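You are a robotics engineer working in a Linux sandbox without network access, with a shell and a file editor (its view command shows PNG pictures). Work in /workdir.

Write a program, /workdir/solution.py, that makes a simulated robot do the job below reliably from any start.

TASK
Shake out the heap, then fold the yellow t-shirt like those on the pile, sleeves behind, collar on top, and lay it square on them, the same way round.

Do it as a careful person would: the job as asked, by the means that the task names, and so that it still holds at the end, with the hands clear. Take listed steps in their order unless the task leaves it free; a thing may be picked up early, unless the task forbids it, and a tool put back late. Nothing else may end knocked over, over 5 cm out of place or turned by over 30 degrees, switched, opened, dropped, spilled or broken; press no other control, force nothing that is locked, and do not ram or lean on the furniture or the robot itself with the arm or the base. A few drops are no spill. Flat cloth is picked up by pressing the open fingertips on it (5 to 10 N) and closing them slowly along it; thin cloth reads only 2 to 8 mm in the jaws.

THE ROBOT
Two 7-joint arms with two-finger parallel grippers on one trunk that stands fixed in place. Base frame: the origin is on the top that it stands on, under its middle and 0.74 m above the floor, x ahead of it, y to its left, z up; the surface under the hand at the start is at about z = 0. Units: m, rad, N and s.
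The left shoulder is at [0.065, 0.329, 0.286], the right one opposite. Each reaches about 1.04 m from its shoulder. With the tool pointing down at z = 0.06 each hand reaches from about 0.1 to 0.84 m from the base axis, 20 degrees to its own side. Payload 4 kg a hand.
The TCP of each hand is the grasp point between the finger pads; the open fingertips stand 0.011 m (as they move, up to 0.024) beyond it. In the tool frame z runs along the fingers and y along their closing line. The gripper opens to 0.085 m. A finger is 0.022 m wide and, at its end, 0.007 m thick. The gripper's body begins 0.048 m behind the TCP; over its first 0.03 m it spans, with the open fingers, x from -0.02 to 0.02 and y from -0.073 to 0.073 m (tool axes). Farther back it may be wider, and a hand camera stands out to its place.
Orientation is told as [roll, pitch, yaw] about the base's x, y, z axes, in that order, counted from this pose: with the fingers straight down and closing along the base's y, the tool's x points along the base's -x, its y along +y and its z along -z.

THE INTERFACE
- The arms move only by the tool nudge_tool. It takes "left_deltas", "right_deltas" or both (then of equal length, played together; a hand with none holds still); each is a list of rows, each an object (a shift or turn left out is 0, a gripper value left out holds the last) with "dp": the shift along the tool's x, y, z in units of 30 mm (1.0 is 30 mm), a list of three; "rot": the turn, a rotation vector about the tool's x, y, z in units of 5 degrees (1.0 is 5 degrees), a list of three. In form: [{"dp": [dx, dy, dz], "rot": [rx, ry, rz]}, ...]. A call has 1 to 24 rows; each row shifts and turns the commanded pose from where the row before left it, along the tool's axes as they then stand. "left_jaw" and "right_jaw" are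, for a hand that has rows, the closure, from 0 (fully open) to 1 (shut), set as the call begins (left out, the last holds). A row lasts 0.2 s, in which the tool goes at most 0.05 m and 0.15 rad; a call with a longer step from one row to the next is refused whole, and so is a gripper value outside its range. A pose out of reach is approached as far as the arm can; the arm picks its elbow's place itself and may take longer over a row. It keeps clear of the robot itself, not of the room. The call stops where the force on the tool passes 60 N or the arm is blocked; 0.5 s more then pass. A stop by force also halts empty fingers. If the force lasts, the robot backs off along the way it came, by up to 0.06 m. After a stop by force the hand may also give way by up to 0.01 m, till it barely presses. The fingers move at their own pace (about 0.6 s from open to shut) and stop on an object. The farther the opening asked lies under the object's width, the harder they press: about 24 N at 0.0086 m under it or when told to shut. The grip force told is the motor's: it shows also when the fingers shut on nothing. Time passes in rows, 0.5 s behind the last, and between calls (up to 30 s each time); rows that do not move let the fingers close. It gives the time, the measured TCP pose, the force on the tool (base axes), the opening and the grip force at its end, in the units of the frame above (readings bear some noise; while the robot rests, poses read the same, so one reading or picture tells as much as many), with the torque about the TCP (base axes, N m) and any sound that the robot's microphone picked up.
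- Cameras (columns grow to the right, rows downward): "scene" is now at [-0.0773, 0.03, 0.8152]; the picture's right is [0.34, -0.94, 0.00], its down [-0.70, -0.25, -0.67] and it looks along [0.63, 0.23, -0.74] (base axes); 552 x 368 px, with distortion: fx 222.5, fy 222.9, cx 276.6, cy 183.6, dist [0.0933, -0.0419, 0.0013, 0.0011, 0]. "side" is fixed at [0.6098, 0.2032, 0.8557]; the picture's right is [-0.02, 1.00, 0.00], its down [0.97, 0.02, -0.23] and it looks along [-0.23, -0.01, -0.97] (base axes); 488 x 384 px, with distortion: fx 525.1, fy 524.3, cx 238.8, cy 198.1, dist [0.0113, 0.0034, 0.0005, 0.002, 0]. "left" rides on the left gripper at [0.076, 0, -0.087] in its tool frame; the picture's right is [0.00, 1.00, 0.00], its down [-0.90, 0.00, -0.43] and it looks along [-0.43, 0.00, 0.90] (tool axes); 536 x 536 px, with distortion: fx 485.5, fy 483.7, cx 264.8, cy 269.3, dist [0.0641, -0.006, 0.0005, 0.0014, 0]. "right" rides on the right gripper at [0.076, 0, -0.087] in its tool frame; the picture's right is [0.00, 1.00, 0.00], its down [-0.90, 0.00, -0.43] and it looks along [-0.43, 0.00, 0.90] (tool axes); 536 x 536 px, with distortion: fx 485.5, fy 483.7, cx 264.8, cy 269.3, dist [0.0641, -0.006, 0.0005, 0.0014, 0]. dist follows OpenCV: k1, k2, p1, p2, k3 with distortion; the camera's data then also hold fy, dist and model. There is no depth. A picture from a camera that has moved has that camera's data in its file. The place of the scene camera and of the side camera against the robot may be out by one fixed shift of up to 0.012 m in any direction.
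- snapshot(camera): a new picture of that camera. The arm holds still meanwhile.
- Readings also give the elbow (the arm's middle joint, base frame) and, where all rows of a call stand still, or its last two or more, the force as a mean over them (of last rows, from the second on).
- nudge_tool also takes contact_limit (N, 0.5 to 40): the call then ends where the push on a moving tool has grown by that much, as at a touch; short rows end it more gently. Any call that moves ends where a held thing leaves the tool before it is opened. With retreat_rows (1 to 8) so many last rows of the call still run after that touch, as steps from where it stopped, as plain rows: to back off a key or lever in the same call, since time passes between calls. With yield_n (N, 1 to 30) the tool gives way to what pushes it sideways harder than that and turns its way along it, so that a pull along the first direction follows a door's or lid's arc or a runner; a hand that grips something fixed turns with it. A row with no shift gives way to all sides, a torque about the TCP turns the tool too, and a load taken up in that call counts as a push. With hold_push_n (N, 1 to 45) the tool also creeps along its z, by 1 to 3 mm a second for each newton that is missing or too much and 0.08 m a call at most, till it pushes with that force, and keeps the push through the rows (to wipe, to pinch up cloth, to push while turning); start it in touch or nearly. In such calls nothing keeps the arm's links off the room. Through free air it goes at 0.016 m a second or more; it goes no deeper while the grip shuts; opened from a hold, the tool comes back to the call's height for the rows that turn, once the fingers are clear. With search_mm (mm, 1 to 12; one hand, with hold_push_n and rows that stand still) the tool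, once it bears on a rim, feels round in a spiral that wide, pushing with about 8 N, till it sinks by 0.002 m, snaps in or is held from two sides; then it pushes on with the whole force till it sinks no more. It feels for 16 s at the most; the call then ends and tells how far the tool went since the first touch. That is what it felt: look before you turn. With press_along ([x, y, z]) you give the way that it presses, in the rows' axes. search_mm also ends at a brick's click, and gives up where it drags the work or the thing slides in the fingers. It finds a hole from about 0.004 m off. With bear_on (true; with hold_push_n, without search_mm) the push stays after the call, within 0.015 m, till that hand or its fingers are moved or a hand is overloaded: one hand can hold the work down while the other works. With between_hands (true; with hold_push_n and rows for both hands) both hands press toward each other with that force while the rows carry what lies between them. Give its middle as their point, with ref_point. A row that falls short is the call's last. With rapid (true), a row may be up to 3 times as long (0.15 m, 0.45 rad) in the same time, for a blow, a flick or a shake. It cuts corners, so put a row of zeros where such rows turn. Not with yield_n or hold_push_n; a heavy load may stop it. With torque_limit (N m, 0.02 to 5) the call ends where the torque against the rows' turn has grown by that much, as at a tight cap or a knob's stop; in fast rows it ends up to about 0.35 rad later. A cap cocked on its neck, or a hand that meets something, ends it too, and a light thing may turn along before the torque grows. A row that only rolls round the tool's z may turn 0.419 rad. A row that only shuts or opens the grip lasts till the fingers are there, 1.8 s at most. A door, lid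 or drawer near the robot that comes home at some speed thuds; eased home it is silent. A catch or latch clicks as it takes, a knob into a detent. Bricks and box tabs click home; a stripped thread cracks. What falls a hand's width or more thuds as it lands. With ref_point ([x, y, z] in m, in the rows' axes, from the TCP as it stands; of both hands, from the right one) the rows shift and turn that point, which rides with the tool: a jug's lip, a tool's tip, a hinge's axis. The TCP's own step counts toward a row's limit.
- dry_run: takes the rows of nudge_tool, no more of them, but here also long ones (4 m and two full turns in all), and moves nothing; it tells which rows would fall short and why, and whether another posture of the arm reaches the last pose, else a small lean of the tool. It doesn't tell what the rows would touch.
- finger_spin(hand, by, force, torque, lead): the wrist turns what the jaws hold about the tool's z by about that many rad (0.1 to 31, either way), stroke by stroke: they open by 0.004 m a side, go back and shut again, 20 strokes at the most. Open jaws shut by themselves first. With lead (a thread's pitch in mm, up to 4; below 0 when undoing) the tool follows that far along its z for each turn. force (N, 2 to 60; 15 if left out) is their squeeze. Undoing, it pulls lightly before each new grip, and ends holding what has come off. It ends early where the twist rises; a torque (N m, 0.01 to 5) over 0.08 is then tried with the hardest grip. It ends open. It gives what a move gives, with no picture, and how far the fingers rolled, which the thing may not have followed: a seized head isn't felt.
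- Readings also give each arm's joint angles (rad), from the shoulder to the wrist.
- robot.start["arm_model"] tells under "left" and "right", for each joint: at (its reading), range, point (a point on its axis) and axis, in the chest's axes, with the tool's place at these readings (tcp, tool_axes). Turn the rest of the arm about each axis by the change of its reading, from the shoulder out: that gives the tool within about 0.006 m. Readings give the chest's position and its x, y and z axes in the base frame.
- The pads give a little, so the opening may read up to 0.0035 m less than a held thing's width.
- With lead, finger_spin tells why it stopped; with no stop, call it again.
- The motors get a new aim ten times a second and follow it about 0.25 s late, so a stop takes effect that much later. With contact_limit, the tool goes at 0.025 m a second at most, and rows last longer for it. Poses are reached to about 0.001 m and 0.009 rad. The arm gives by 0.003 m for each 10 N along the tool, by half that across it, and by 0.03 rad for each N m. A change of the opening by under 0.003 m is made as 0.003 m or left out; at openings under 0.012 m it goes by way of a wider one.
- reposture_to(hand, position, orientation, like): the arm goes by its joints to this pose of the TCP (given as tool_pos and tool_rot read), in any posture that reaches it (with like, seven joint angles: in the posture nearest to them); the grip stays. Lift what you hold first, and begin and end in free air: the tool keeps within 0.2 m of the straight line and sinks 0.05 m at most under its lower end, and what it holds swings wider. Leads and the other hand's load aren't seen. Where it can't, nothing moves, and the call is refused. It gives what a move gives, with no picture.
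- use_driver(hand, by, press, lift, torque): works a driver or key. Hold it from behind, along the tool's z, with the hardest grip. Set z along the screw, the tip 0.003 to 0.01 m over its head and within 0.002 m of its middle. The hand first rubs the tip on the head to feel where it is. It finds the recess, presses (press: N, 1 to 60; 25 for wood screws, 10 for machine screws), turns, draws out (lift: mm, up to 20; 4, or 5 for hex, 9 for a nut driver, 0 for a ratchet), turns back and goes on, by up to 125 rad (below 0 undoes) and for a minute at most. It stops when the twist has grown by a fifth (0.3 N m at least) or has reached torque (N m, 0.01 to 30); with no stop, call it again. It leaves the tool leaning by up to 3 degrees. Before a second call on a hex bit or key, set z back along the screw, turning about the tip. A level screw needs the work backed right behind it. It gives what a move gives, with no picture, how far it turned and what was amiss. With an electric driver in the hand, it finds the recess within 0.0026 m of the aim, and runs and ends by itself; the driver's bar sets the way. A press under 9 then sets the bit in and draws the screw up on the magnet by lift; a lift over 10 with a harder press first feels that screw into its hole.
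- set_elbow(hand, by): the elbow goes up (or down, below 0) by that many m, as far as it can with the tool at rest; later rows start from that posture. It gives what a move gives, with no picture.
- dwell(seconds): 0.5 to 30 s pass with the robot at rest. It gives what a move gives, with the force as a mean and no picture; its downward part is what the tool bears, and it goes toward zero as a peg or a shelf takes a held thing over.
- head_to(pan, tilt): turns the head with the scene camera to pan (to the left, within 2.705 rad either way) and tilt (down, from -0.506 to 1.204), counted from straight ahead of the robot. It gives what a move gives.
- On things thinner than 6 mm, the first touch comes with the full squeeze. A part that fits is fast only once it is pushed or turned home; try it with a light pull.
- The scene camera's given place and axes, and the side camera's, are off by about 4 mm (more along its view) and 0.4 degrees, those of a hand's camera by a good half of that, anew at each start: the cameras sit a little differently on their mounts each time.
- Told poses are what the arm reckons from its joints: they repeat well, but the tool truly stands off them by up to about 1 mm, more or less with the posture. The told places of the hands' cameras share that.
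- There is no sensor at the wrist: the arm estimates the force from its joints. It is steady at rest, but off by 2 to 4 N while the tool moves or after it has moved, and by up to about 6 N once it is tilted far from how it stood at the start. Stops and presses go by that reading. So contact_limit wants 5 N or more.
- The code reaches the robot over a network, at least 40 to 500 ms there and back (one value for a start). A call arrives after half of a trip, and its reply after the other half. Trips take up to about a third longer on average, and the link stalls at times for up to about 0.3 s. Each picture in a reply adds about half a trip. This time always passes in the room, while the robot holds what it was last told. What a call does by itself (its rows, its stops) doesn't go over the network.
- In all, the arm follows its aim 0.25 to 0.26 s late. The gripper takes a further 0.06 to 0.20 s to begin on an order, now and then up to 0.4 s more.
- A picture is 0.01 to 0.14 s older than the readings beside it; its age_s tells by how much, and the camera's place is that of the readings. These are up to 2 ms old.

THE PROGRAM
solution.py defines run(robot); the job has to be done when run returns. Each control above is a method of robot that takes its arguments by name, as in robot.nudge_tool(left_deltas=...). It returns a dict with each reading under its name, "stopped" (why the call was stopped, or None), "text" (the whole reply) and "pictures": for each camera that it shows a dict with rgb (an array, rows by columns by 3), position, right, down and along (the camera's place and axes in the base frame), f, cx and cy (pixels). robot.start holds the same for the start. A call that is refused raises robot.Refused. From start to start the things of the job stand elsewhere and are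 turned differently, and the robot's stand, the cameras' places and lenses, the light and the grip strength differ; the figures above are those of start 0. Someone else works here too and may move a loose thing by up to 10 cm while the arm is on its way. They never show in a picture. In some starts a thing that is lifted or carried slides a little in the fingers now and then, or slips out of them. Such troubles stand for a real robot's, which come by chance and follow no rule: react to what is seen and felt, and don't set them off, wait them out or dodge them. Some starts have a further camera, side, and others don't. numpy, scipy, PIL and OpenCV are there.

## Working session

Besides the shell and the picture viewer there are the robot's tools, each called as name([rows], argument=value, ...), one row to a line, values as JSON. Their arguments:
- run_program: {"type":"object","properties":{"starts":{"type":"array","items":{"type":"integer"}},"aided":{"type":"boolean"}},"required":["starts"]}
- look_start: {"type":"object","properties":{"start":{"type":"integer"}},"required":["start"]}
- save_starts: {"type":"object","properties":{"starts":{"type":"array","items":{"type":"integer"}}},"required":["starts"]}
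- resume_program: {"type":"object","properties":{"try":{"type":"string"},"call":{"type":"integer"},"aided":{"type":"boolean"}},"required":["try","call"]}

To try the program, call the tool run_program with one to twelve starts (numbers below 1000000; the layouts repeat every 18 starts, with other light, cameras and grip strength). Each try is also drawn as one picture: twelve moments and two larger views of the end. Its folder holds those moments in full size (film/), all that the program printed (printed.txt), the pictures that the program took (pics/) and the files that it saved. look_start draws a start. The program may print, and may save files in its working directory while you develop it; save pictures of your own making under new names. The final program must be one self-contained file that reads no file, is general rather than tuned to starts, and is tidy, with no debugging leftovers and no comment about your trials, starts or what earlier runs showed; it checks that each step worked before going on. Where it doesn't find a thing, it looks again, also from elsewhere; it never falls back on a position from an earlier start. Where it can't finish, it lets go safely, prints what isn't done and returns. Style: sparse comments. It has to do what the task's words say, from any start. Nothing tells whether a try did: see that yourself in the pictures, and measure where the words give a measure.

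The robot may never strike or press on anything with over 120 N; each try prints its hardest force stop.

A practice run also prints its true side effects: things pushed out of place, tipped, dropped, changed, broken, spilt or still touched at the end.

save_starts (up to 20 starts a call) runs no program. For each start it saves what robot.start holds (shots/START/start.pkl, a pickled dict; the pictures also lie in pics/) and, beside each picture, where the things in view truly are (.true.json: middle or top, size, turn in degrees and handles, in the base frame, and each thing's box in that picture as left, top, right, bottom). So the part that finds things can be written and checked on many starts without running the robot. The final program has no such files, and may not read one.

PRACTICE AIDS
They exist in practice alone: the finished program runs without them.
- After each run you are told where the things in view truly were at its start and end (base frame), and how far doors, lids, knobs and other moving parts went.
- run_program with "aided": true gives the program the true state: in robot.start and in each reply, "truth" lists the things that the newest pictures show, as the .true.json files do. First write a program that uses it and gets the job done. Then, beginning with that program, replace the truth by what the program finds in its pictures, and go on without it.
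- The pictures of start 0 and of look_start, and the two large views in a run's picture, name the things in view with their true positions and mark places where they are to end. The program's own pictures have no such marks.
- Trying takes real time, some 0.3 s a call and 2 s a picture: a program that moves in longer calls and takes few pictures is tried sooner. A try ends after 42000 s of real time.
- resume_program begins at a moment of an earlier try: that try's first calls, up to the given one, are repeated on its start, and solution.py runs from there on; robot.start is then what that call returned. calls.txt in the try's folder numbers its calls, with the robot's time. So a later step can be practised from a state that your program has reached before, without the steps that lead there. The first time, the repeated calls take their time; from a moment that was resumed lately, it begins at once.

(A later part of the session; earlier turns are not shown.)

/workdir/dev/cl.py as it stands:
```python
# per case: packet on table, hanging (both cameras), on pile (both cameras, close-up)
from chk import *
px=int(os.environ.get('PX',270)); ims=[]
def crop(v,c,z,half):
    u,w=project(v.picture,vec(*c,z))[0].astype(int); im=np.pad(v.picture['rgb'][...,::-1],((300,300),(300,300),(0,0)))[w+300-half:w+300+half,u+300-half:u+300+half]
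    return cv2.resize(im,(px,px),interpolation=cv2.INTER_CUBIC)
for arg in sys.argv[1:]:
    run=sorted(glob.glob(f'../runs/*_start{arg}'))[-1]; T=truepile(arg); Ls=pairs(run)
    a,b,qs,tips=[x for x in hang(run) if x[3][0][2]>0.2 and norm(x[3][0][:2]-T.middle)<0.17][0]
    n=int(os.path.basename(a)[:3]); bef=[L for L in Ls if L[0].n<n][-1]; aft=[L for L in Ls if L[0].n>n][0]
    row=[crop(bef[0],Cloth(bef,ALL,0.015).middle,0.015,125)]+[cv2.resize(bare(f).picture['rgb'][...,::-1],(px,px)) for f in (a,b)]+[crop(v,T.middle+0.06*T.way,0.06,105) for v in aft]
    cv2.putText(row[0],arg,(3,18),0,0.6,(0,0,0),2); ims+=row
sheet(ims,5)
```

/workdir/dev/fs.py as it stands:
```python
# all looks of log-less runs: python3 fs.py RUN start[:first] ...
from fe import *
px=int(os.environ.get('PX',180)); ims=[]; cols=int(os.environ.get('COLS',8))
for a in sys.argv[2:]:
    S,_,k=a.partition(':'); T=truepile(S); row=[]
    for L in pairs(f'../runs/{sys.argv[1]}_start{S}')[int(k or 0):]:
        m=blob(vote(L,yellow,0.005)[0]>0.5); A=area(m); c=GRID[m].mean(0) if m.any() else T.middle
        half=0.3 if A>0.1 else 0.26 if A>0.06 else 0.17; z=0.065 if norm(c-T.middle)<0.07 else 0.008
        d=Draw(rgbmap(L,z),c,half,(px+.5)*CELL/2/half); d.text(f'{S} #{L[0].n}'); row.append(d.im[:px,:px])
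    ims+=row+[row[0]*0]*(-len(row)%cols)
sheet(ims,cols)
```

run_program(starts=[418,419,420,421,422,423,424,425,426,427,428,429])

```text
start 418: the program ran to its end; ended at 243 s after 122 calls; force stops 0; side effects: none; picture: runs/032_start418/film.png
truly, at the start (base frame, m): yellow t-shirt middle [0.593, 0.155, 0.032], its own corners (two of the hem, then the upper outer ends) [[0.515, 0.143, 0.001], [0.586, 0.158, 0.001], [0.652, 0.062, 0.001], [0.53, 0.226, 0.001]], the middle of its top edge [0.679, 0.141, 0.005], 21% lying open; folded blue t-shirt middle [0.332, -0.181, 0.041], turned -64.0 degrees; folded red t-shirt middle [0.335, -0.188, 0.02], turned -66.0 degrees; washing board middle [0.333, -0.183, 0.005], turned -65.0 degrees; purple towel middle [0.598, 0.423, 0.016], its own corners [[0.53, 0.297, 0.001], [0.693, 0.319, 0.012], [0.653, 0.526, 0.001], [0.509, 0.528, 0.001]], 29% lying open
truly, at the end (base frame, m): yellow t-shirt middle [0.329, -0.191, 0.064], its own corners (two of the hem, then the upper outer ends) [[0.375, -0.113, 0.065], [0.426, -0.2, 0.062], [0.37, -0.249, 0.061], [0.327, -0.132, 0.068]], the middle of its top edge [0.436, -0.154, 0.053], 31% lying open; purple towel middle [0.598, 0.423, 0.016], its own corners [[0.53, 0.297, 0.001], [0.693, 0.319, 0.012], [0.653, 0.526, 0.001], [0.509, 0.528, 0.001]], 29% lying open; folded blue t-shirt middle [0.332, -0.181, 0.041], turned -64.0 degrees; folded red t-shirt middle [0.335, -0.188, 0.02], turned -66.0 degrees; washing board middle [0.333, -0.183, 0.005], turned -65.0 degrees

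start 419: the program ran to its end; ended at 317 s after 157 calls; force stops 0; side effects: none; picture: runs/032_start419/film.png
truly, at the start (base frame, m): yellow t-shirt middle [0.435, 0.198, 0.032], its own corners (two of the hem, then the upper outer ends) [[0.357, 0.187, 0.001], [0.428, 0.201, 0.001], [0.494, 0.105, 0.001], [0.373, 0.27, 0.001]], the middle of its top edge [0.521, 0.184, 0.005], 20% lying open; purple towel middle [0.498, 0.473, 0.016], its own corners [[0.43, 0.347, 0.001], [0.593, 0.369, 0.012], [0.553, 0.576, 0.001], [0.409, 0.578, 0.001]], 29% lying open; folded blue t-shirt middle [0.224, -0.115, 0.041], turned -103.0 degrees; folded red t-shirt middle [0.223, -0.124, 0.02], turned -104.0 degrees; washing board middle [0.224, -0.118, 0.005], turned -104.0 degrees
truly, at the end (base frame, m): yellow t-shirt middle [0.219, -0.112, 0.063], its own corners (two of the hem, then the upper outer ends) [[0.324, -0.047, 0.059], [0.279, -0.176, 0.057], [0.222, -0.137, 0.061], [0.239, -0.078, 0.061]], the middle of its top edge [0.322, -0.168, 0.053], 32% lying open; purple towel middle [0.497, 0.473, 0.016], its own corners [[0.416, 0.332, 0.001], [0.593, 0.369, 0.012], [0.553, 0.576, 0.001], [0.409, 0.578, 0.001]], 30% lying open

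start 420: the program ran to its end; ended at 228 s after 120 calls; force stops 0; side effects: none; picture: runs/032_start420/film.png
truly, at the start (base frame, m): yellow t-shirt middle [0.563, 0.059, 0.032], its own corners (two of the hem, then the upper outer ends) [[0.484, 0.054, 0.001], [0.556, 0.063, 0.001], [0.613, -0.039, 0.001], [0.507, 0.136, 0.001]], the middle of its top edge [0.647, 0.037, 0.005], 21% lying open; folded blue t-shirt middle [0.333, -0.216, 0.041], turned -77.0 degrees; folded red t-shirt middle [0.337, -0.214, 0.02], turned -79.0 degrees; purple towel middle [0.598, 0.324, 0.016], its own corners [[0.53, 0.197, 0.001], [0.693, 0.219, 0.012], [0.653, 0.426, 0.001], [0.509, 0.428, 0.001]], 29% lying open; washing board middle [0.334, -0.218, 0.005], turned -78.0 degrees
truly, at the end (base frame, m): yellow t-shirt middle [0.32, -0.224, 0.065], its own corners (two of the hem, then the upper outer ends) [[0.396, -0.189, 0.062], [0.402, -0.239, 0.063], [0.358, -0.284, 0.062], [0.307, -0.188, 0.061]], the middle of its top edge [0.423, -0.212, 0.053], 28% lying open; folded blue t-shirt middle [0.333, -0.216, 0.041], turned -77.0 degrees; folded red t-shirt middle [0.337, -0.214, 0.02], turned -79.0 degrees; purple towel middle [0.598, 0.323, 0.016], its own corners [[0.523, 0.19, 0.001], [0.693, 0.219, 0.012], [0.653, 0.426, 0.001], [0.509, 0.428, 0.001]], 29% lying open; washing board middle [0.334, -0.218, 0.005], turned -78.0 degrees
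truly, parts that move: noodle machine crank turns from 0 (shut) to 360 (open) degrees: 0 at the start, 0 to 0 on the way, 0 at the end

start 421: the program ran to its end; ended at 248 s after 125 calls; force stops 0; side effects: none; picture: runs/032_start421/film.png
truly, at the start (base frame, m): yellow t-shirt middle [0.522, 0.073, 0.032], its own corners (two of the hem, then the upper outer ends) [[0.444, 0.058, 0.001], [0.515, 0.075, 0.001], [0.584, -0.019, 0.001], [0.457, 0.142, 0.001]], the middle of its top edge [0.608, 0.061, 0.005], 21% lying open; purple towel middle [0.548, 0.323, 0.016], its own corners [[0.48, 0.197, 0.001], [0.643, 0.219, 0.012], [0.603, 0.426, 0.001], [0.459, 0.428, 0.001]], 29% lying open; folded blue t-shirt middle [0.271, -0.216, 0.041], turned -80.0 degrees; folded red t-shirt middle [0.275, -0.214, 0.02], turned -81.0 degrees; washing board middle [0.272, -0.218, 0.005], turned -80.0 degrees
truly, at the end (base frame, m): yellow t-shirt middle [0.27, -0.218, 0.066], its own corners (two of the hem, then the upper outer ends) [[0.36, -0.156, 0.065], [0.348, -0.22, 0.067], [0.272, -0.276, 0.065], [0.266, -0.17, 0.061]], the middle of its top edge [0.373, -0.193, 0.053], 27% lying open; purple towel middle [0.547, 0.322, 0.015], its own corners [[0.477, 0.184, 0.001], [0.644, 0.219, 0.011], [0.603, 0.426, 0.001], [0.458, 0.428, 0.001]], 30% lying open; folded blue t-shirt middle [0.271, -0.216, 0.041], turned -80.0 degrees; folded red t-shirt middle [0.275, -0.214, 0.02], turned -81.0 degrees; washing board middle [0.272, -0.218, 0.005], turned -80.0 degrees
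truly, parts that move: noodle machine crank turns from 0 (shut) to 360 (open) degrees: 0 at the start, 0 to 0 on the way, 0 at the end

start 422: the program ran to its end; ended at 248 s after 112 calls; force stops 0; side effects: none; picture: runs/032_start422/film.png
truly, at the start (base frame, m): yellow t-shirt middle [0.568, -0.01, 0.032], its own corners (two of the hem, then the upper outer ends) [[0.489, -0.001, 0.001], [0.561, -0.006, 0.001], [0.599, -0.116, 0.001], [0.526, 0.075, 0.001]], the middle of its top edge [0.646, -0.047, 0.005], 21% lying open; folded blue t-shirt middle [0.35, -0.243, 0.041], turned -68.0 degrees; purple towel middle [0.598, 0.273, 0.016], its own corners [[0.53, 0.147, 0.001], [0.693, 0.169, 0.012], [0.653, 0.376, 0.001], [0.509, 0.378, 0.001]], 29% lying open; folded red t-shirt middle [0.354, -0.248, 0.02], turned -69.0 degrees; washing board middle [0.352, -0.245, 0.005], turned -68.0 degrees
truly, at the end (base frame, m): yellow t-shirt middle [0.344, -0.242, 0.064], its own corners (two of the hem, then the upper outer ends) [[0.406, -0.17, 0.061], [0.442, -0.256, 0.059], [0.373, -0.276, 0.067], [0.334, -0.181, 0.061]], the middle of its top edge [0.446, -0.195, 0.053], 30% lying open; noodle machine crank middle [0.424, 0.794, 0.187], turned to 0.0 degrees (shut 0.0, open 360.0); folded blue t-shirt middle [0.35, -0.243, 0.041], turned -68.0 degrees; folded red t-shirt middle [0.354, -0.248, 0.02], turned -69.0 degrees; washing board middle [0.352, -0.245, 0.005], turned -68.0 degrees; purple towel middle [0.598, 0.273, 0.016], its own corners [[0.52, 0.14, 0.001], [0.693, 0.169, 0.012], [0.653, 0.376, 0.001], [0.509, 0.378, 0.001]], 29% lying open
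truly, parts that move: noodle machine crank turns from 0 (shut) to 360 (open) degrees: 0 at the start, 0 to 0 on the way, 0 at the end

start 423: the program ran to its end; ended at 609 s after 266 calls; force stops 0; side effects: none; picture: runs/032_start423/film.png
truly, at the start (base frame, m): yellow t-shirt middle [0.51, 0.068, 0.032], its own corners (two of the hem, then the upper outer ends) [[0.431, 0.067, 0.001], [0.504, 0.072, 0.001], [0.555, -0.033, 0.001], [0.459, 0.147, 0.001]], the middle of its top edge [0.593, 0.041, 0.005], 21% lying open; folded blue t-shirt middle [0.284, -0.182, 0.041], turned -107.0 degrees; purple towel middle [0.548, 0.323, 0.016], its own corners [[0.48, 0.197, 0.001], [0.643, 0.219, 0.012], [0.603, 0.426, 0.001], [0.459, 0.428, 0.001]], 29% lying open; folded red t-shirt middle [0.283, -0.188, 0.02], turned -108.0 degrees; washing board middle [0.283, -0.184, 0.005], turned -108.0 degrees
truly, at the end (base frame, m): yellow t-shirt middle [0.397, -0.004, 0.009], its own corners (two of the hem, then the upper outer ends) [[0.526, 0.089, 0.015], [0.574, -0.174, 0.003], [0.551, 0.117, 0.003], [0.191, -0.002, 0.011]], the middle of its top edge [0.287, 0.106, 0.002], 54% lying open; noodle machine crank middle [0.374, 0.844, 0.187], turned to 0.0 degrees (shut 0.0, open 360.0); purple towel middle [0.547, 0.321, 0.015], its own corners [[0.432, 0.175, 0.001], [0.657, 0.225, 0.009], [0.603, 0.426, 0.001], [0.459, 0.428, 0.001]], 33% lying open; folded blue t-shirt middle [0.284, -0.193, 0.041], turned -102.0 degrees; folded red t-shirt middle [0.284, -0.202, 0.02], turned -104.0 degrees; washing board middle [0.284, -0.195, 0.005], turned -103.0 degrees
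truly, parts that move: noodle machine crank turns from 0 (shut) to 360 (open) degrees: 0 at the start, 0 to 0 on the way, 0 at the end
The yellow t-shirt is not shaken out, not folded, not laid neatly on the pile: the shirt would not lie flat.

start 424: the program ran to its end; ended at 219 s after 124 calls; force stops 0; side effects: none; picture: runs/032_start424/film.png
truly, at the start (base frame, m): yellow t-shirt middle [0.595, 0.055, 0.032], its own corners (two of the hem, then the upper outer ends) [[0.517, 0.068, 0.001], [0.589, 0.06, 0.001], [0.622, -0.052, 0.001], [0.558, 0.143, 0.001]], the middle of its top edge [0.672, 0.015, 0.005], 21% lying open; folded blue t-shirt middle [0.337, -0.235, 0.041], turned -72.0 degrees; folded red t-shirt middle [0.341, -0.236, 0.02], turned -73.0 degrees; washing board middle [0.338, -0.237, 0.005], turned -73.0 degrees; purple towel middle [0.598, 0.324, 0.016], its own corners [[0.53, 0.197, 0.001], [0.693, 0.219, 0.012], [0.653, 0.426, 0.001], [0.509, 0.428, 0.001]], 29% lying open
truly, at the end (base frame, m): yellow t-shirt middle [0.33, -0.236, 0.065], its own corners (two of the hem, then the upper outer ends) [[0.401, -0.18, 0.073], [0.414, -0.236, 0.073], [0.362, -0.298, 0.063], [0.344, -0.187, 0.062]], the middle of its top edge [0.421, -0.223, 0.054], 26% lying open; noodle machine crank middle [0.424, 0.844, 0.187], turned to 0.0 degrees (shut 0.0, open 360.0); folded blue t-shirt middle [0.337, -0.234, 0.041], turned -72.0 degrees; folded red t-shirt middle [0.341, -0.236, 0.02], turned -73.0 degrees; washing board middle [0.338, -0.237, 0.005], turned -73.0 degrees; purple towel middle [0.597, 0.323, 0.015], its own corners [[0.507, 0.187, 0.001], [0.693, 0.219, 0.012], [0.653, 0.426,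 0.001], [0.509, 0.428, 0.001]], 29% lying open
truly, parts that move: noodle machine crank turns from 0 (shut) to 360 (open) degrees: 0 at the start, 0 to 0 on the way, 0 at the end

start 425: the program ran to its end; ended at 292 s after 124 calls; force stops 0; side effects: none; picture: runs/032_start425/film.png
truly, at the start (base frame, m): yellow t-shirt middle [0.542, 0.046, 0.032], its own corners (two of the hem, then the upper outer ends) [[0.47, 0.012, 0.001], [0.535, 0.046, 0.001], [0.625, -0.028, 0.001], [0.463, 0.097, 0.001]], the middle of its top edge [0.629, 0.055, 0.005], 20% lying open; folded blue t-shirt middle [0.333, -0.255, 0.041], turned -88.0 degrees; folded red t-shirt middle [0.337, -0.258, 0.02], turned -89.0 degrees; washing board middle [0.333, -0.257, 0.005], turned -88.0 degrees; purple towel middle [0.598, 0.323, 0.016], its own corners [[0.53, 0.197, 0.001], [0.693, 0.219, 0.012], [0.653, 0.426, 0.001], [0.509, 0.428, 0.001]], 29% lying open
truly, at the end (base frame, m): yellow t-shirt middle [0.324, -0.247, 0.066], its own corners (two of the hem, then the upper outer ends) [[0.417, -0.197, 0.063], [0.394, -0.289, 0.063], [0.341, -0.274, 0.057], [0.326, -0.177, 0.064]], the middle of its top edge [0.424, -0.269, 0.053], 26% lying open; folded blue t-shirt middle [0.333, -0.255, 0.041], turned -88.0 degrees; noodle machine crank middle [0.424, 0.844, 0.187], turned to 0.0 degrees (shut 0.0, open 360.0); folded red t-shirt middle [0.337, -0.258, 0.02], turned -89.0 degrees; washing board middle [0.333, -0.257, 0.005], turned -88.0 degrees; purple towel middle [0.597, 0.323, 0.016], its own corners [[0.521, 0.197, 0.001], [0.693, 0.219, 0.012], [0.653, 0.426, 0.001], [0.509, 0.428, 0.001]], 29% lying open
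truly, parts that move: noodle machine crank turns from 0 (shut) to 360 (open) degrees: 0 at the start, 0 to 0 on the way, 0 at the end

start 426: the program ran to its end; ended at 280 s after 125 calls; force stops 0; side effects: none; picture: runs/032_start426/film.png
truly, at the start (base frame, m): yellow t-shirt middle [0.619, 0.149, 0.032], its own corners (two of the hem, then the upper outer ends) [[0.54, 0.148, 0.001], [0.613, 0.153, 0.001], [0.664, 0.048, 0.001], [0.568, 0.229, 0.001]], the middle of its top edge [0.702, 0.122, 0.005], 21% lying open; folded blue t-shirt middle [0.325, -0.081, 0.041], turned -109.0 degrees; folded red t-shirt middle [0.324, -0.085, 0.02], turned -111.0 degrees; purple towel middle [0.598, 0.423, 0.016], its own corners [[0.53, 0.297, 0.001], [0.693, 0.319, 0.012], [0.653, 0.526, 0.001], [0.509, 0.528, 0.001]], 29% lying open; washing board middle [0.325, -0.083, 0.005], turned -110.0 degrees
truly, at the end (base frame, m): yellow t-shirt middle [0.323, -0.076, 0.064], its own corners (two of the hem, then the upper outer ends) [[0.418, -0.067, 0.06], [0.389, -0.127, 0.066], [0.307, -0.105, 0.07], [0.375, -0.055, 0.061]], the middle of its top edge [0.422, -0.125, 0.053], 29% lying open; purple towel middle [0.598, 0.423, 0.016], its own corners [[0.529, 0.283, 0.001], [0.693, 0.319, 0.012], [0.653, 0.526, 0.001], [0.509, 0.528, 0.001]], 30% lying open

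start 427: the program ran to its end; ended at 230 s after 124 calls; force stops 0; side effects: none; picture: runs/032_start427/film.png
truly, at the start (base frame, m): yellow t-shirt middle [0.584, 0.171, 0.032], its own corners (two of the hem, then the upper outer ends) [[0.505, 0.177, 0.001], [0.578, 0.175, 0.001], [0.62, 0.067, 0.001], [0.54, 0.254, 0.001]], the middle of its top edge [0.664, 0.137, 0.005], 21% lying open; folded blue t-shirt middle [0.357, -0.164, 0.041], turned -59.0 degrees; folded red t-shirt middle [0.36, -0.172, 0.02], turned -61.0 degrees; washing board middle [0.359, -0.166, 0.005], turned -60.0 degrees; purple towel middle [0.598, 0.424, 0.016], its own corners [[0.53, 0.297, 0.001], [0.693, 0.319, 0.012], [0.653, 0.526, 0.001], [0.509, 0.528, 0.001]], 29% lying open
truly, at the end (base frame, m): yellow t-shirt middle [0.347, -0.167, 0.065], its own corners (two of the hem, then the upper outer ends) [[0.407, -0.088, 0.067], [0.418, -0.139, 0.067], [0.369, -0.177, 0.064], [0.341, -0.108, 0.06]], the middle of its top edge [0.448, -0.123, 0.053], 27% lying open; purple towel middle [0.598, 0.424, 0.016], its own corners [[0.528, 0.297, 0.001], [0.693, 0.319, 0.012], [0.653, 0.526, 0.001], [0.508, 0.528, 0.001]], 29% lying open; folded blue t-shirt middle [0.357, -0.164, 0.041], turned -59.0 degrees; folded red t-shirt middle [0.36, -0.172, 0.02], turned -61.0 degrees; washing board middle [0.359, -0.166, 0.005], turned -60.0 degrees

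start 428: the program ran to its end; ended at 286 s after 127 calls; force stops 0; side effects: none; picture: runs/032_start428/film.png
truly, at the start (base frame, m): yellow t-shirt middle [0.479, 0.248, 0.032], its own corners (two of the hem, then the upper outer ends) [[0.402, 0.228, 0.001], [0.472, 0.25, 0.001], [0.546, 0.16, 0.001], [0.411, 0.313, 0.001]], the middle of its top edge [0.566, 0.241, 0.005], 20% lying open; folded blue t-shirt middle [0.223, -0.025, 0.041], turned -87.0 degrees; purple towel middle [0.498, 0.523, 0.016], its own corners [[0.43, 0.397, 0.001], [0.593, 0.419, 0.012], [0.553, 0.626, 0.001], [0.409, 0.628, 0.001]], 29% lying open; folded red t-shirt middle [0.228, -0.027, 0.02], turned -88.0 degrees; washing board middle [0.224, -0.027, 0.005], turned -87.0 degrees
truly, at the end (base frame, m): yellow t-shirt middle [0.215, -0.022, 0.065], its own corners (two of the hem, then the upper outer ends) [[0.301, 0.019, 0.062], [0.291, -0.064, 0.068], [0.218, -0.06, 0.069], [0.245, 0.014, 0.068]], the middle of its top edge [0.324, -0.029, 0.053], 28% lying open; purple towel middle [0.498, 0.523, 0.016], its own corners [[0.433, 0.402, 0.001], [0.593, 0.419, 0.012], [0.553, 0.626, 0.001], [0.409, 0.628, 0.001]], 29% lying open

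start 429: the program ran to its end; ended at 237 s after 123 calls; force stops 0; side effects: none; picture: runs/032_start429/film.png
truly, at the start (base frame, m): yellow t-shirt middle [0.576, 0.07, 0.032], its own corners (two of the hem, then the upper outer ends) [[0.498, 0.061, 0.001], [0.569, 0.073, 0.001], [0.631, -0.025, 0.001], [0.517, 0.144, 0.001]], the middle of its top edge [0.662, 0.052, 0.005], 21% lying open; folded blue t-shirt middle [0.37, -0.275, 0.041], turned -65.0 degrees; purple towel middle [0.598, 0.323, 0.016], its own corners [[0.53, 0.197, 0.001], [0.693, 0.219, 0.012], [0.653, 0.426, 0.001], [0.509, 0.428, 0.001]], 29% lying open; folded red t-shirt middle [0.373, -0.282, 0.02], turned -66.0 degrees; washing board middle [0.371, -0.277, 0.005], turned -66.0 degrees
truly, at the end (base frame, m): yellow t-shirt middle [0.372, -0.272, 0.066], its own corners (two of the hem, then the upper outer ends) [[0.419, -0.199, 0.071], [0.499, -0.305, 0.064], [0.367, -0.309, 0.065], [0.364, -0.21, 0.07]], the middle of its top edge [0.462, -0.233, 0.053], 27% lying open; folded blue t-shirt middle [0.37, -0.275, 0.041], turned -65.0 degrees; folded red t-shirt middle [0.373, -0.282, 0.02], turned -66.0 degrees; noodle machine crank middle [0.424, 0.844, 0.187], turned to 0.0 degrees (shut 0.0, open 360.0); washing board middle [0.371, -0.277, 0.005], turned -66.0 degrees; purple towel middle [0.598, 0.323, 0.016], its own corners [[0.521, 0.191, 0.001], [0.693, 0.219, 0.012], [0.653, 0.426, 0.001], [0.509, 0.428, 0.001]], 29% lying open
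truly, parts that move: noodle machine crank turns from 0 (shut) to 360 (open) degrees: 0 at the start, 0 to 0 on the way, 0 at the end
```

```bash
cd /workdir/dev; md5sum ../solution.py; PX=330 python3 fe.py 032 418 419 420 421 422 424
```

```text
16748f2dbf91089475ef3c86f0a4a33c  ../solution.py
418 size 217 x 201 (pile seen 215 x 182) fill 0.93 turn -1.1 crease 2.4 corners vs seen pile [[5, 1], [-1, 18], [2, 12], [-4, 7]] worst vs true 17
419 size 227 x 215 (pile seen 216 x 186) fill 0.91 turn -1.1 crease 5.0 corners vs seen pile [[15, 16], [10, 13], [1, 8], [-5, 22]] worst vs true 19
420 size 225 x 194 (pile seen 216 x 187) fill 0.90 turn -1.0 crease 0.6 corners vs seen pile [[6, -2], [1, 9], [8, 3], [3, 4]] worst vs true 11
421 size 218 x 193 (pile seen 220 x 186) fill 0.89 turn -0.8 crease 0.3 corners vs seen pile [[8, -3], [-1, 9], [-1, -1], [-9, 7]] worst vs true 10
422 size 227 x 200 (pile seen 215 x 186) fill 0.92 turn +0.9 crease 4.7 corners vs seen pile [[10, 10], [13, 4], [-1, 7], [2, 6]] worst vs true 10
424 size 213 x 194 (pile seen 220 x 188) fill 0.90 turn -0.8 crease 1.4 corners vs seen pile [[-3, 4], [-6, 1], [0, -4], [-4, 9]] worst vs true 13
```

View /workdir/dev/v/a.png

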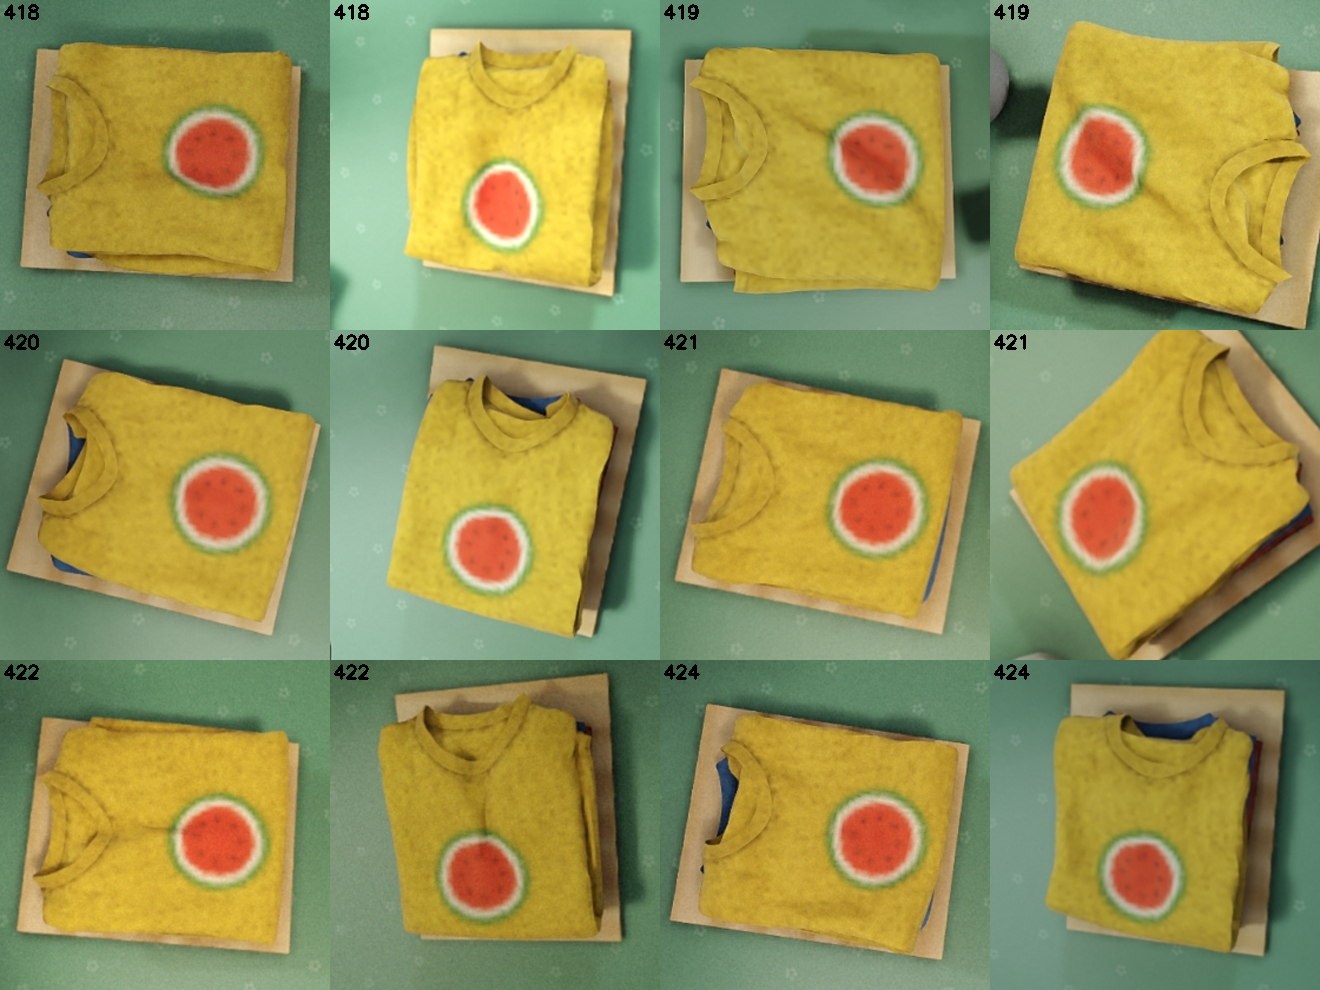

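```bash
cd /workdir/dev; PX=330 python3 fe.py 032 425 426 427 428 429
```

```text
425 size 213 x 188 (pile seen 220 x 182) fill 0.90 turn -10.0 crease 4.5 corners vs seen pile [[8, -11], [-18, 16], [9, -14], [-17, 18]] worst vs true 28
426 size 227 x 192 (pile seen 214 x 183) fill 0.90 turn -0.6 crease 2.3 corners vs seen pile [[15, 7], [11, 2], [1, -2], [-3, 12]] worst vs true 9
427 size 218 x 189 (pile seen 215 x 184) fill 0.90 turn -0.1 crease 2.7 corners vs seen pile [[2, 5], [3, 0], [1, 1], [2, 4]] worst vs true 6
428 size 228 x 184 (pile seen 215 x 180) fill 0.91 turn -0.4 crease 1.0 corners vs seen pile [[9, 2], [7, 2], [7, -1], [5, 4]] worst vs true 7
429 size 208 x 195 (pile seen 213 x 184) fill 0.89 turn -0.6 crease 1.9 corners vs seen pile [[16, 4], [14, 8], [-19, 6], [-21, 6]] worst vs true 27
```

View /workdir/dev/v/a.png

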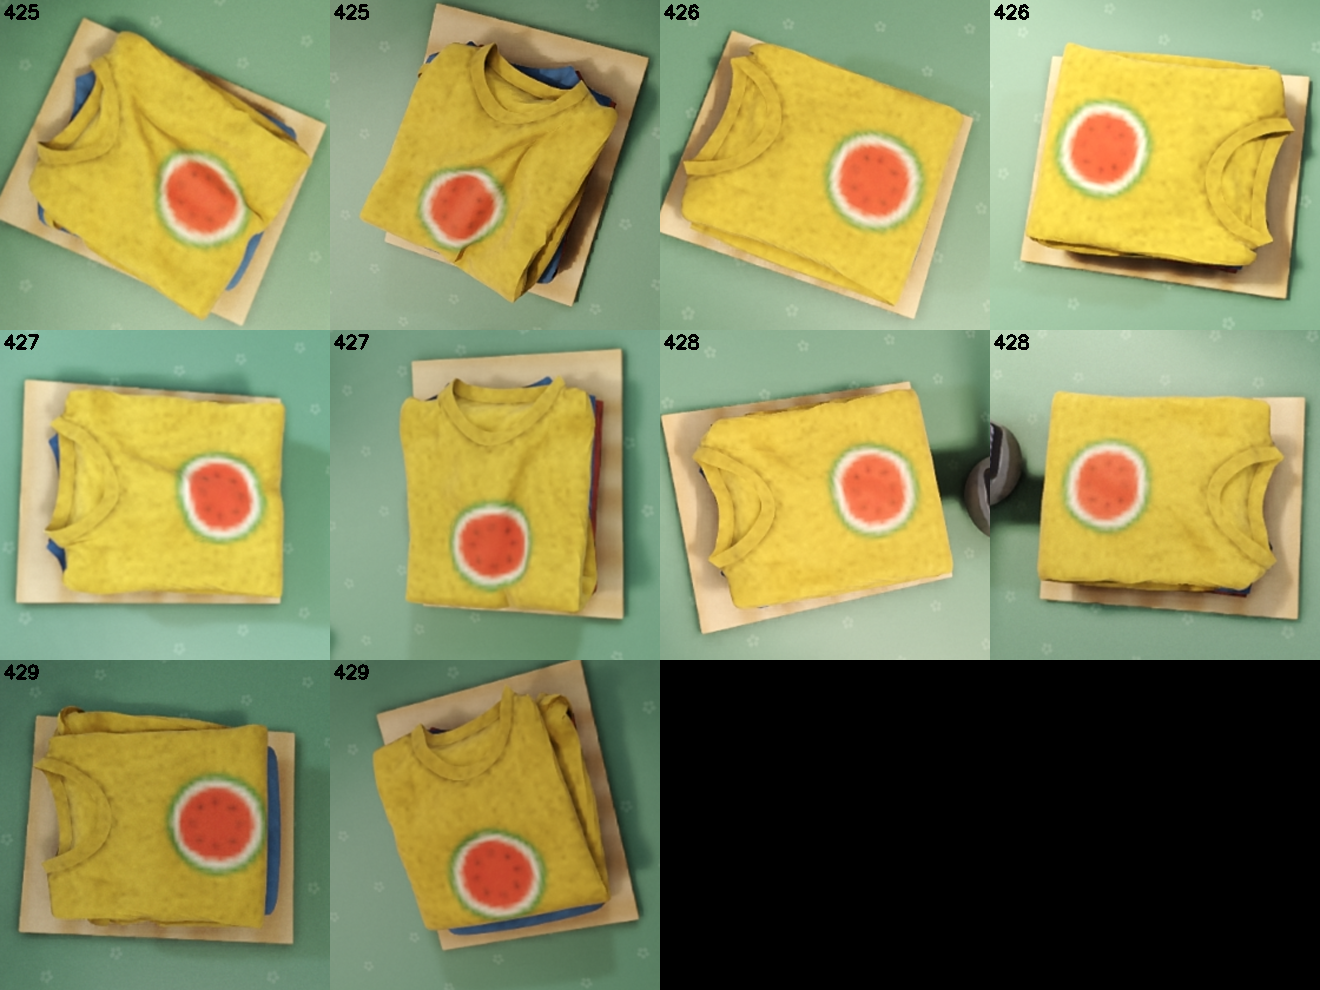

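```bash
cd /workdir/dev; ls -l --time-style=+%H:%M ../runs/032_start*/film.png | awk '{print $6,$7}' | tr '\n' ' '; echo; python3 col.py 032; python3 cf.py | grep 032_; python3 cl.py 419 425 429 423
```

```text
00:00 ../runs/032_start418/film.png 00:00 ../runs/032_start419/film.png 00:00 ../runs/032_start420/film.png 00:00 ../runs/032_start421/film.png 00:00 ../runs/032_start422/film.png 00:00 ../runs/032_start423/film.png 00:00 ../runs/032_start424/film.png 00:00 ../runs/032_start425/film.png 00:00 ../runs/032_start426/film.png 00:00 ../runs/032_start427/film.png 00:00 ../runs/032_start428/film.png 00:00 ../runs/032_start429/film.png 
032_start418 L0 226 hang 156 in 70 from shoulder 57 61 | L 217 dL -10 collar at +2 fold at -1 bare 10 turn -1.7
032_start419 L0 224 hang 157 in 67 from shoulder 50 53 | L 227 dL +2 collar at +12 fold at -2 bare 4 turn -1.4
032_start429 L0 213 hang 145 in 67 from shoulder 60 60 | L 208 dL -5 collar at +15 fold at -20 bare 2 turn -0.6
032_start424 L0 215 hang 150 in 65 from shoulder 51 50 | L 213 dL -2 collar at -5 fold at -2 bare 20 turn -1.1
032_start425 L0 220 hang 158 in 63 from shoulder 54 49 | L 213 dL -7 collar at -4 fold at -3 bare 21 turn -8.0
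032_start420 L0 225 hang 164 in 60 from shoulder 44 51 | L 225 dL +0 collar at +3 fold at +6 bare 14 turn -1.4
032_start428 L0 221 hang 161 in 60 from shoulder 47 39 | L 228 dL +7 collar at +8 fold at +6 bare 6 turn -0.6
032_start427 L0 220 hang 161 in 59 from shoulder 39 50 | L 218 dL -2 collar at +2 fold at +2 bare 11 turn +0.3
032_start422 L0 217 hang 158 in 58 from shoulder 45 55 | L 227 dL +10 collar at +11 fold at +1 bare 4 turn +0.9
032_start426 L0 217 hang 162 in 56 from shoulder 49 44 | L 227 dL +9 collar at +13 fold at -1 bare 4 turn -1.1
032_start421 L0 212 hang 158 in 54 from shoulder 51 43 | L 218 dL +6 collar at +4 fold at -5 bare 7 turn -2.6multiprocessing.pool.RemoteTraceback: 
"""
Traceback (most recent call last):
  File "/workdir/dev/cf.py", line 17, in one
    bef=[L for L in Ls if L[0].n<n][-1]; aft=[L for L in Ls if L[0].n>n]
        ~~~~~~~~~~~~~~~~~~~~~~~~~~~^^^^
IndexError: list index out of range
"""

The above exception was the direct cause of the following exception:

Traceback (most recent call last):
  File "/workdir/dev/cf.py", line 31, in <module>
    R=sum(Pool(2).map(one,sorted(glob.glob('../runs/03[0-9]_start*'))),[])
          ~~~~~~~~~~~^^^^^^^^^^^^^^^^^^^^^^^^^^^^^^^^^^^^^^^^^^^^^^^^^
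IndexError: list index out of range
Traceback (most recent call last):
  File "/workdir/dev/cl.py", line 9, in <module>
    a,b,qs,tips=[x for x in hang(run) if x[3][0][2]>0.2 and norm(x[3][0][:2]-T.middle)<0.17][0]
                ~~~~~~~~~~~~~~~~~~~~~~~~~~~~~~~~~~~~~~~~~~~~~~~~~~~~~~~~~~~~~~~~~~~~~~~~~~~~^^^
IndexError: list index out of range
```

View /workdir/dev/v/a.png

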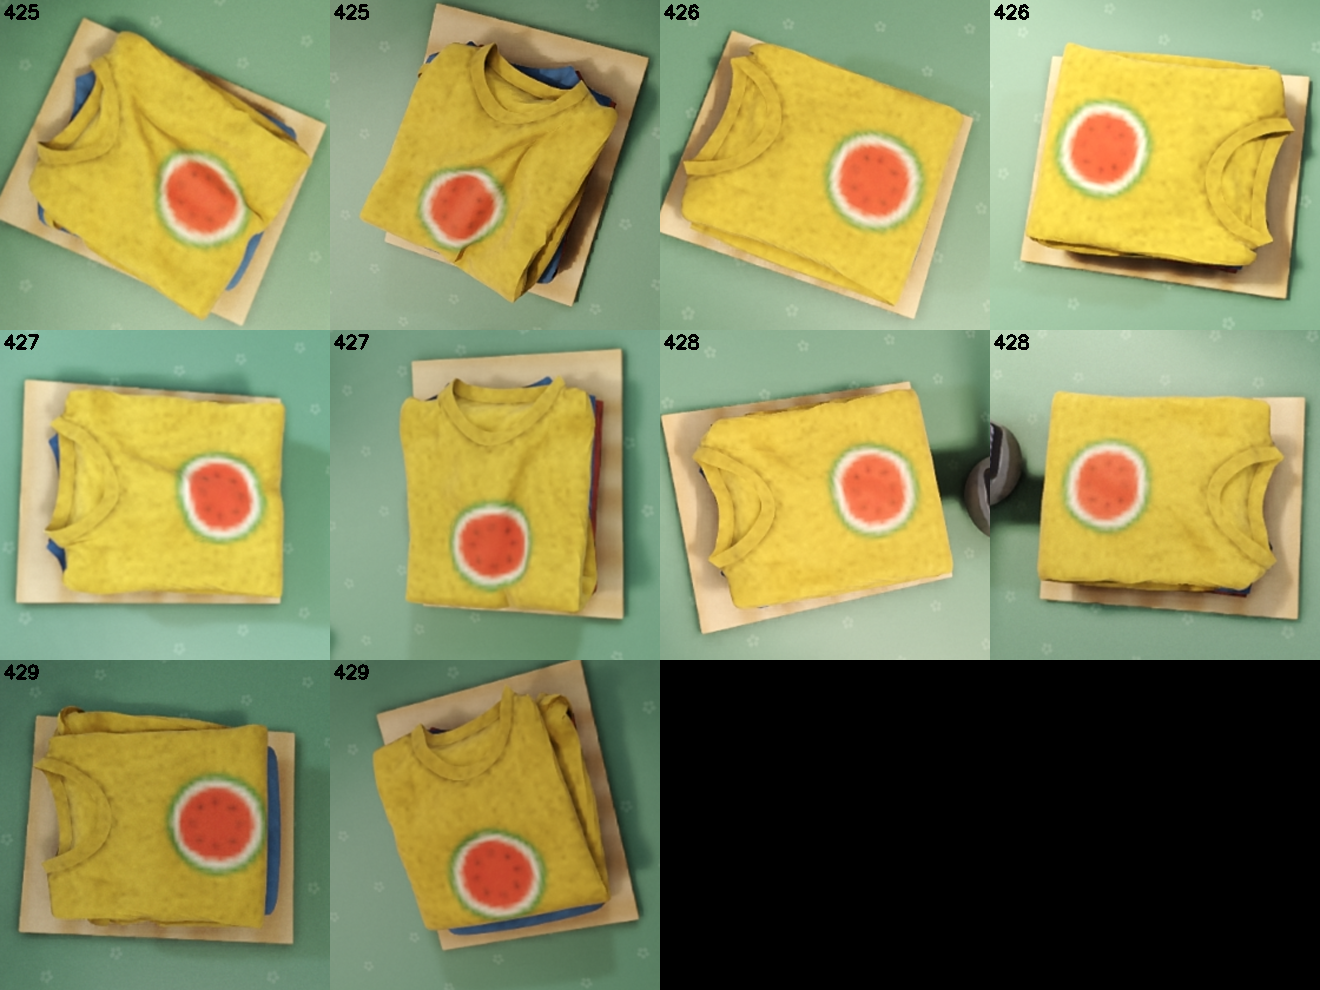

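```bash
cd /workdir/dev; PX=230 COLS=6 python3 fs.py 032 423; cp v/a.png v/b.png; python3 cl.py 419 425 429 418
```

```text
(no output)
```

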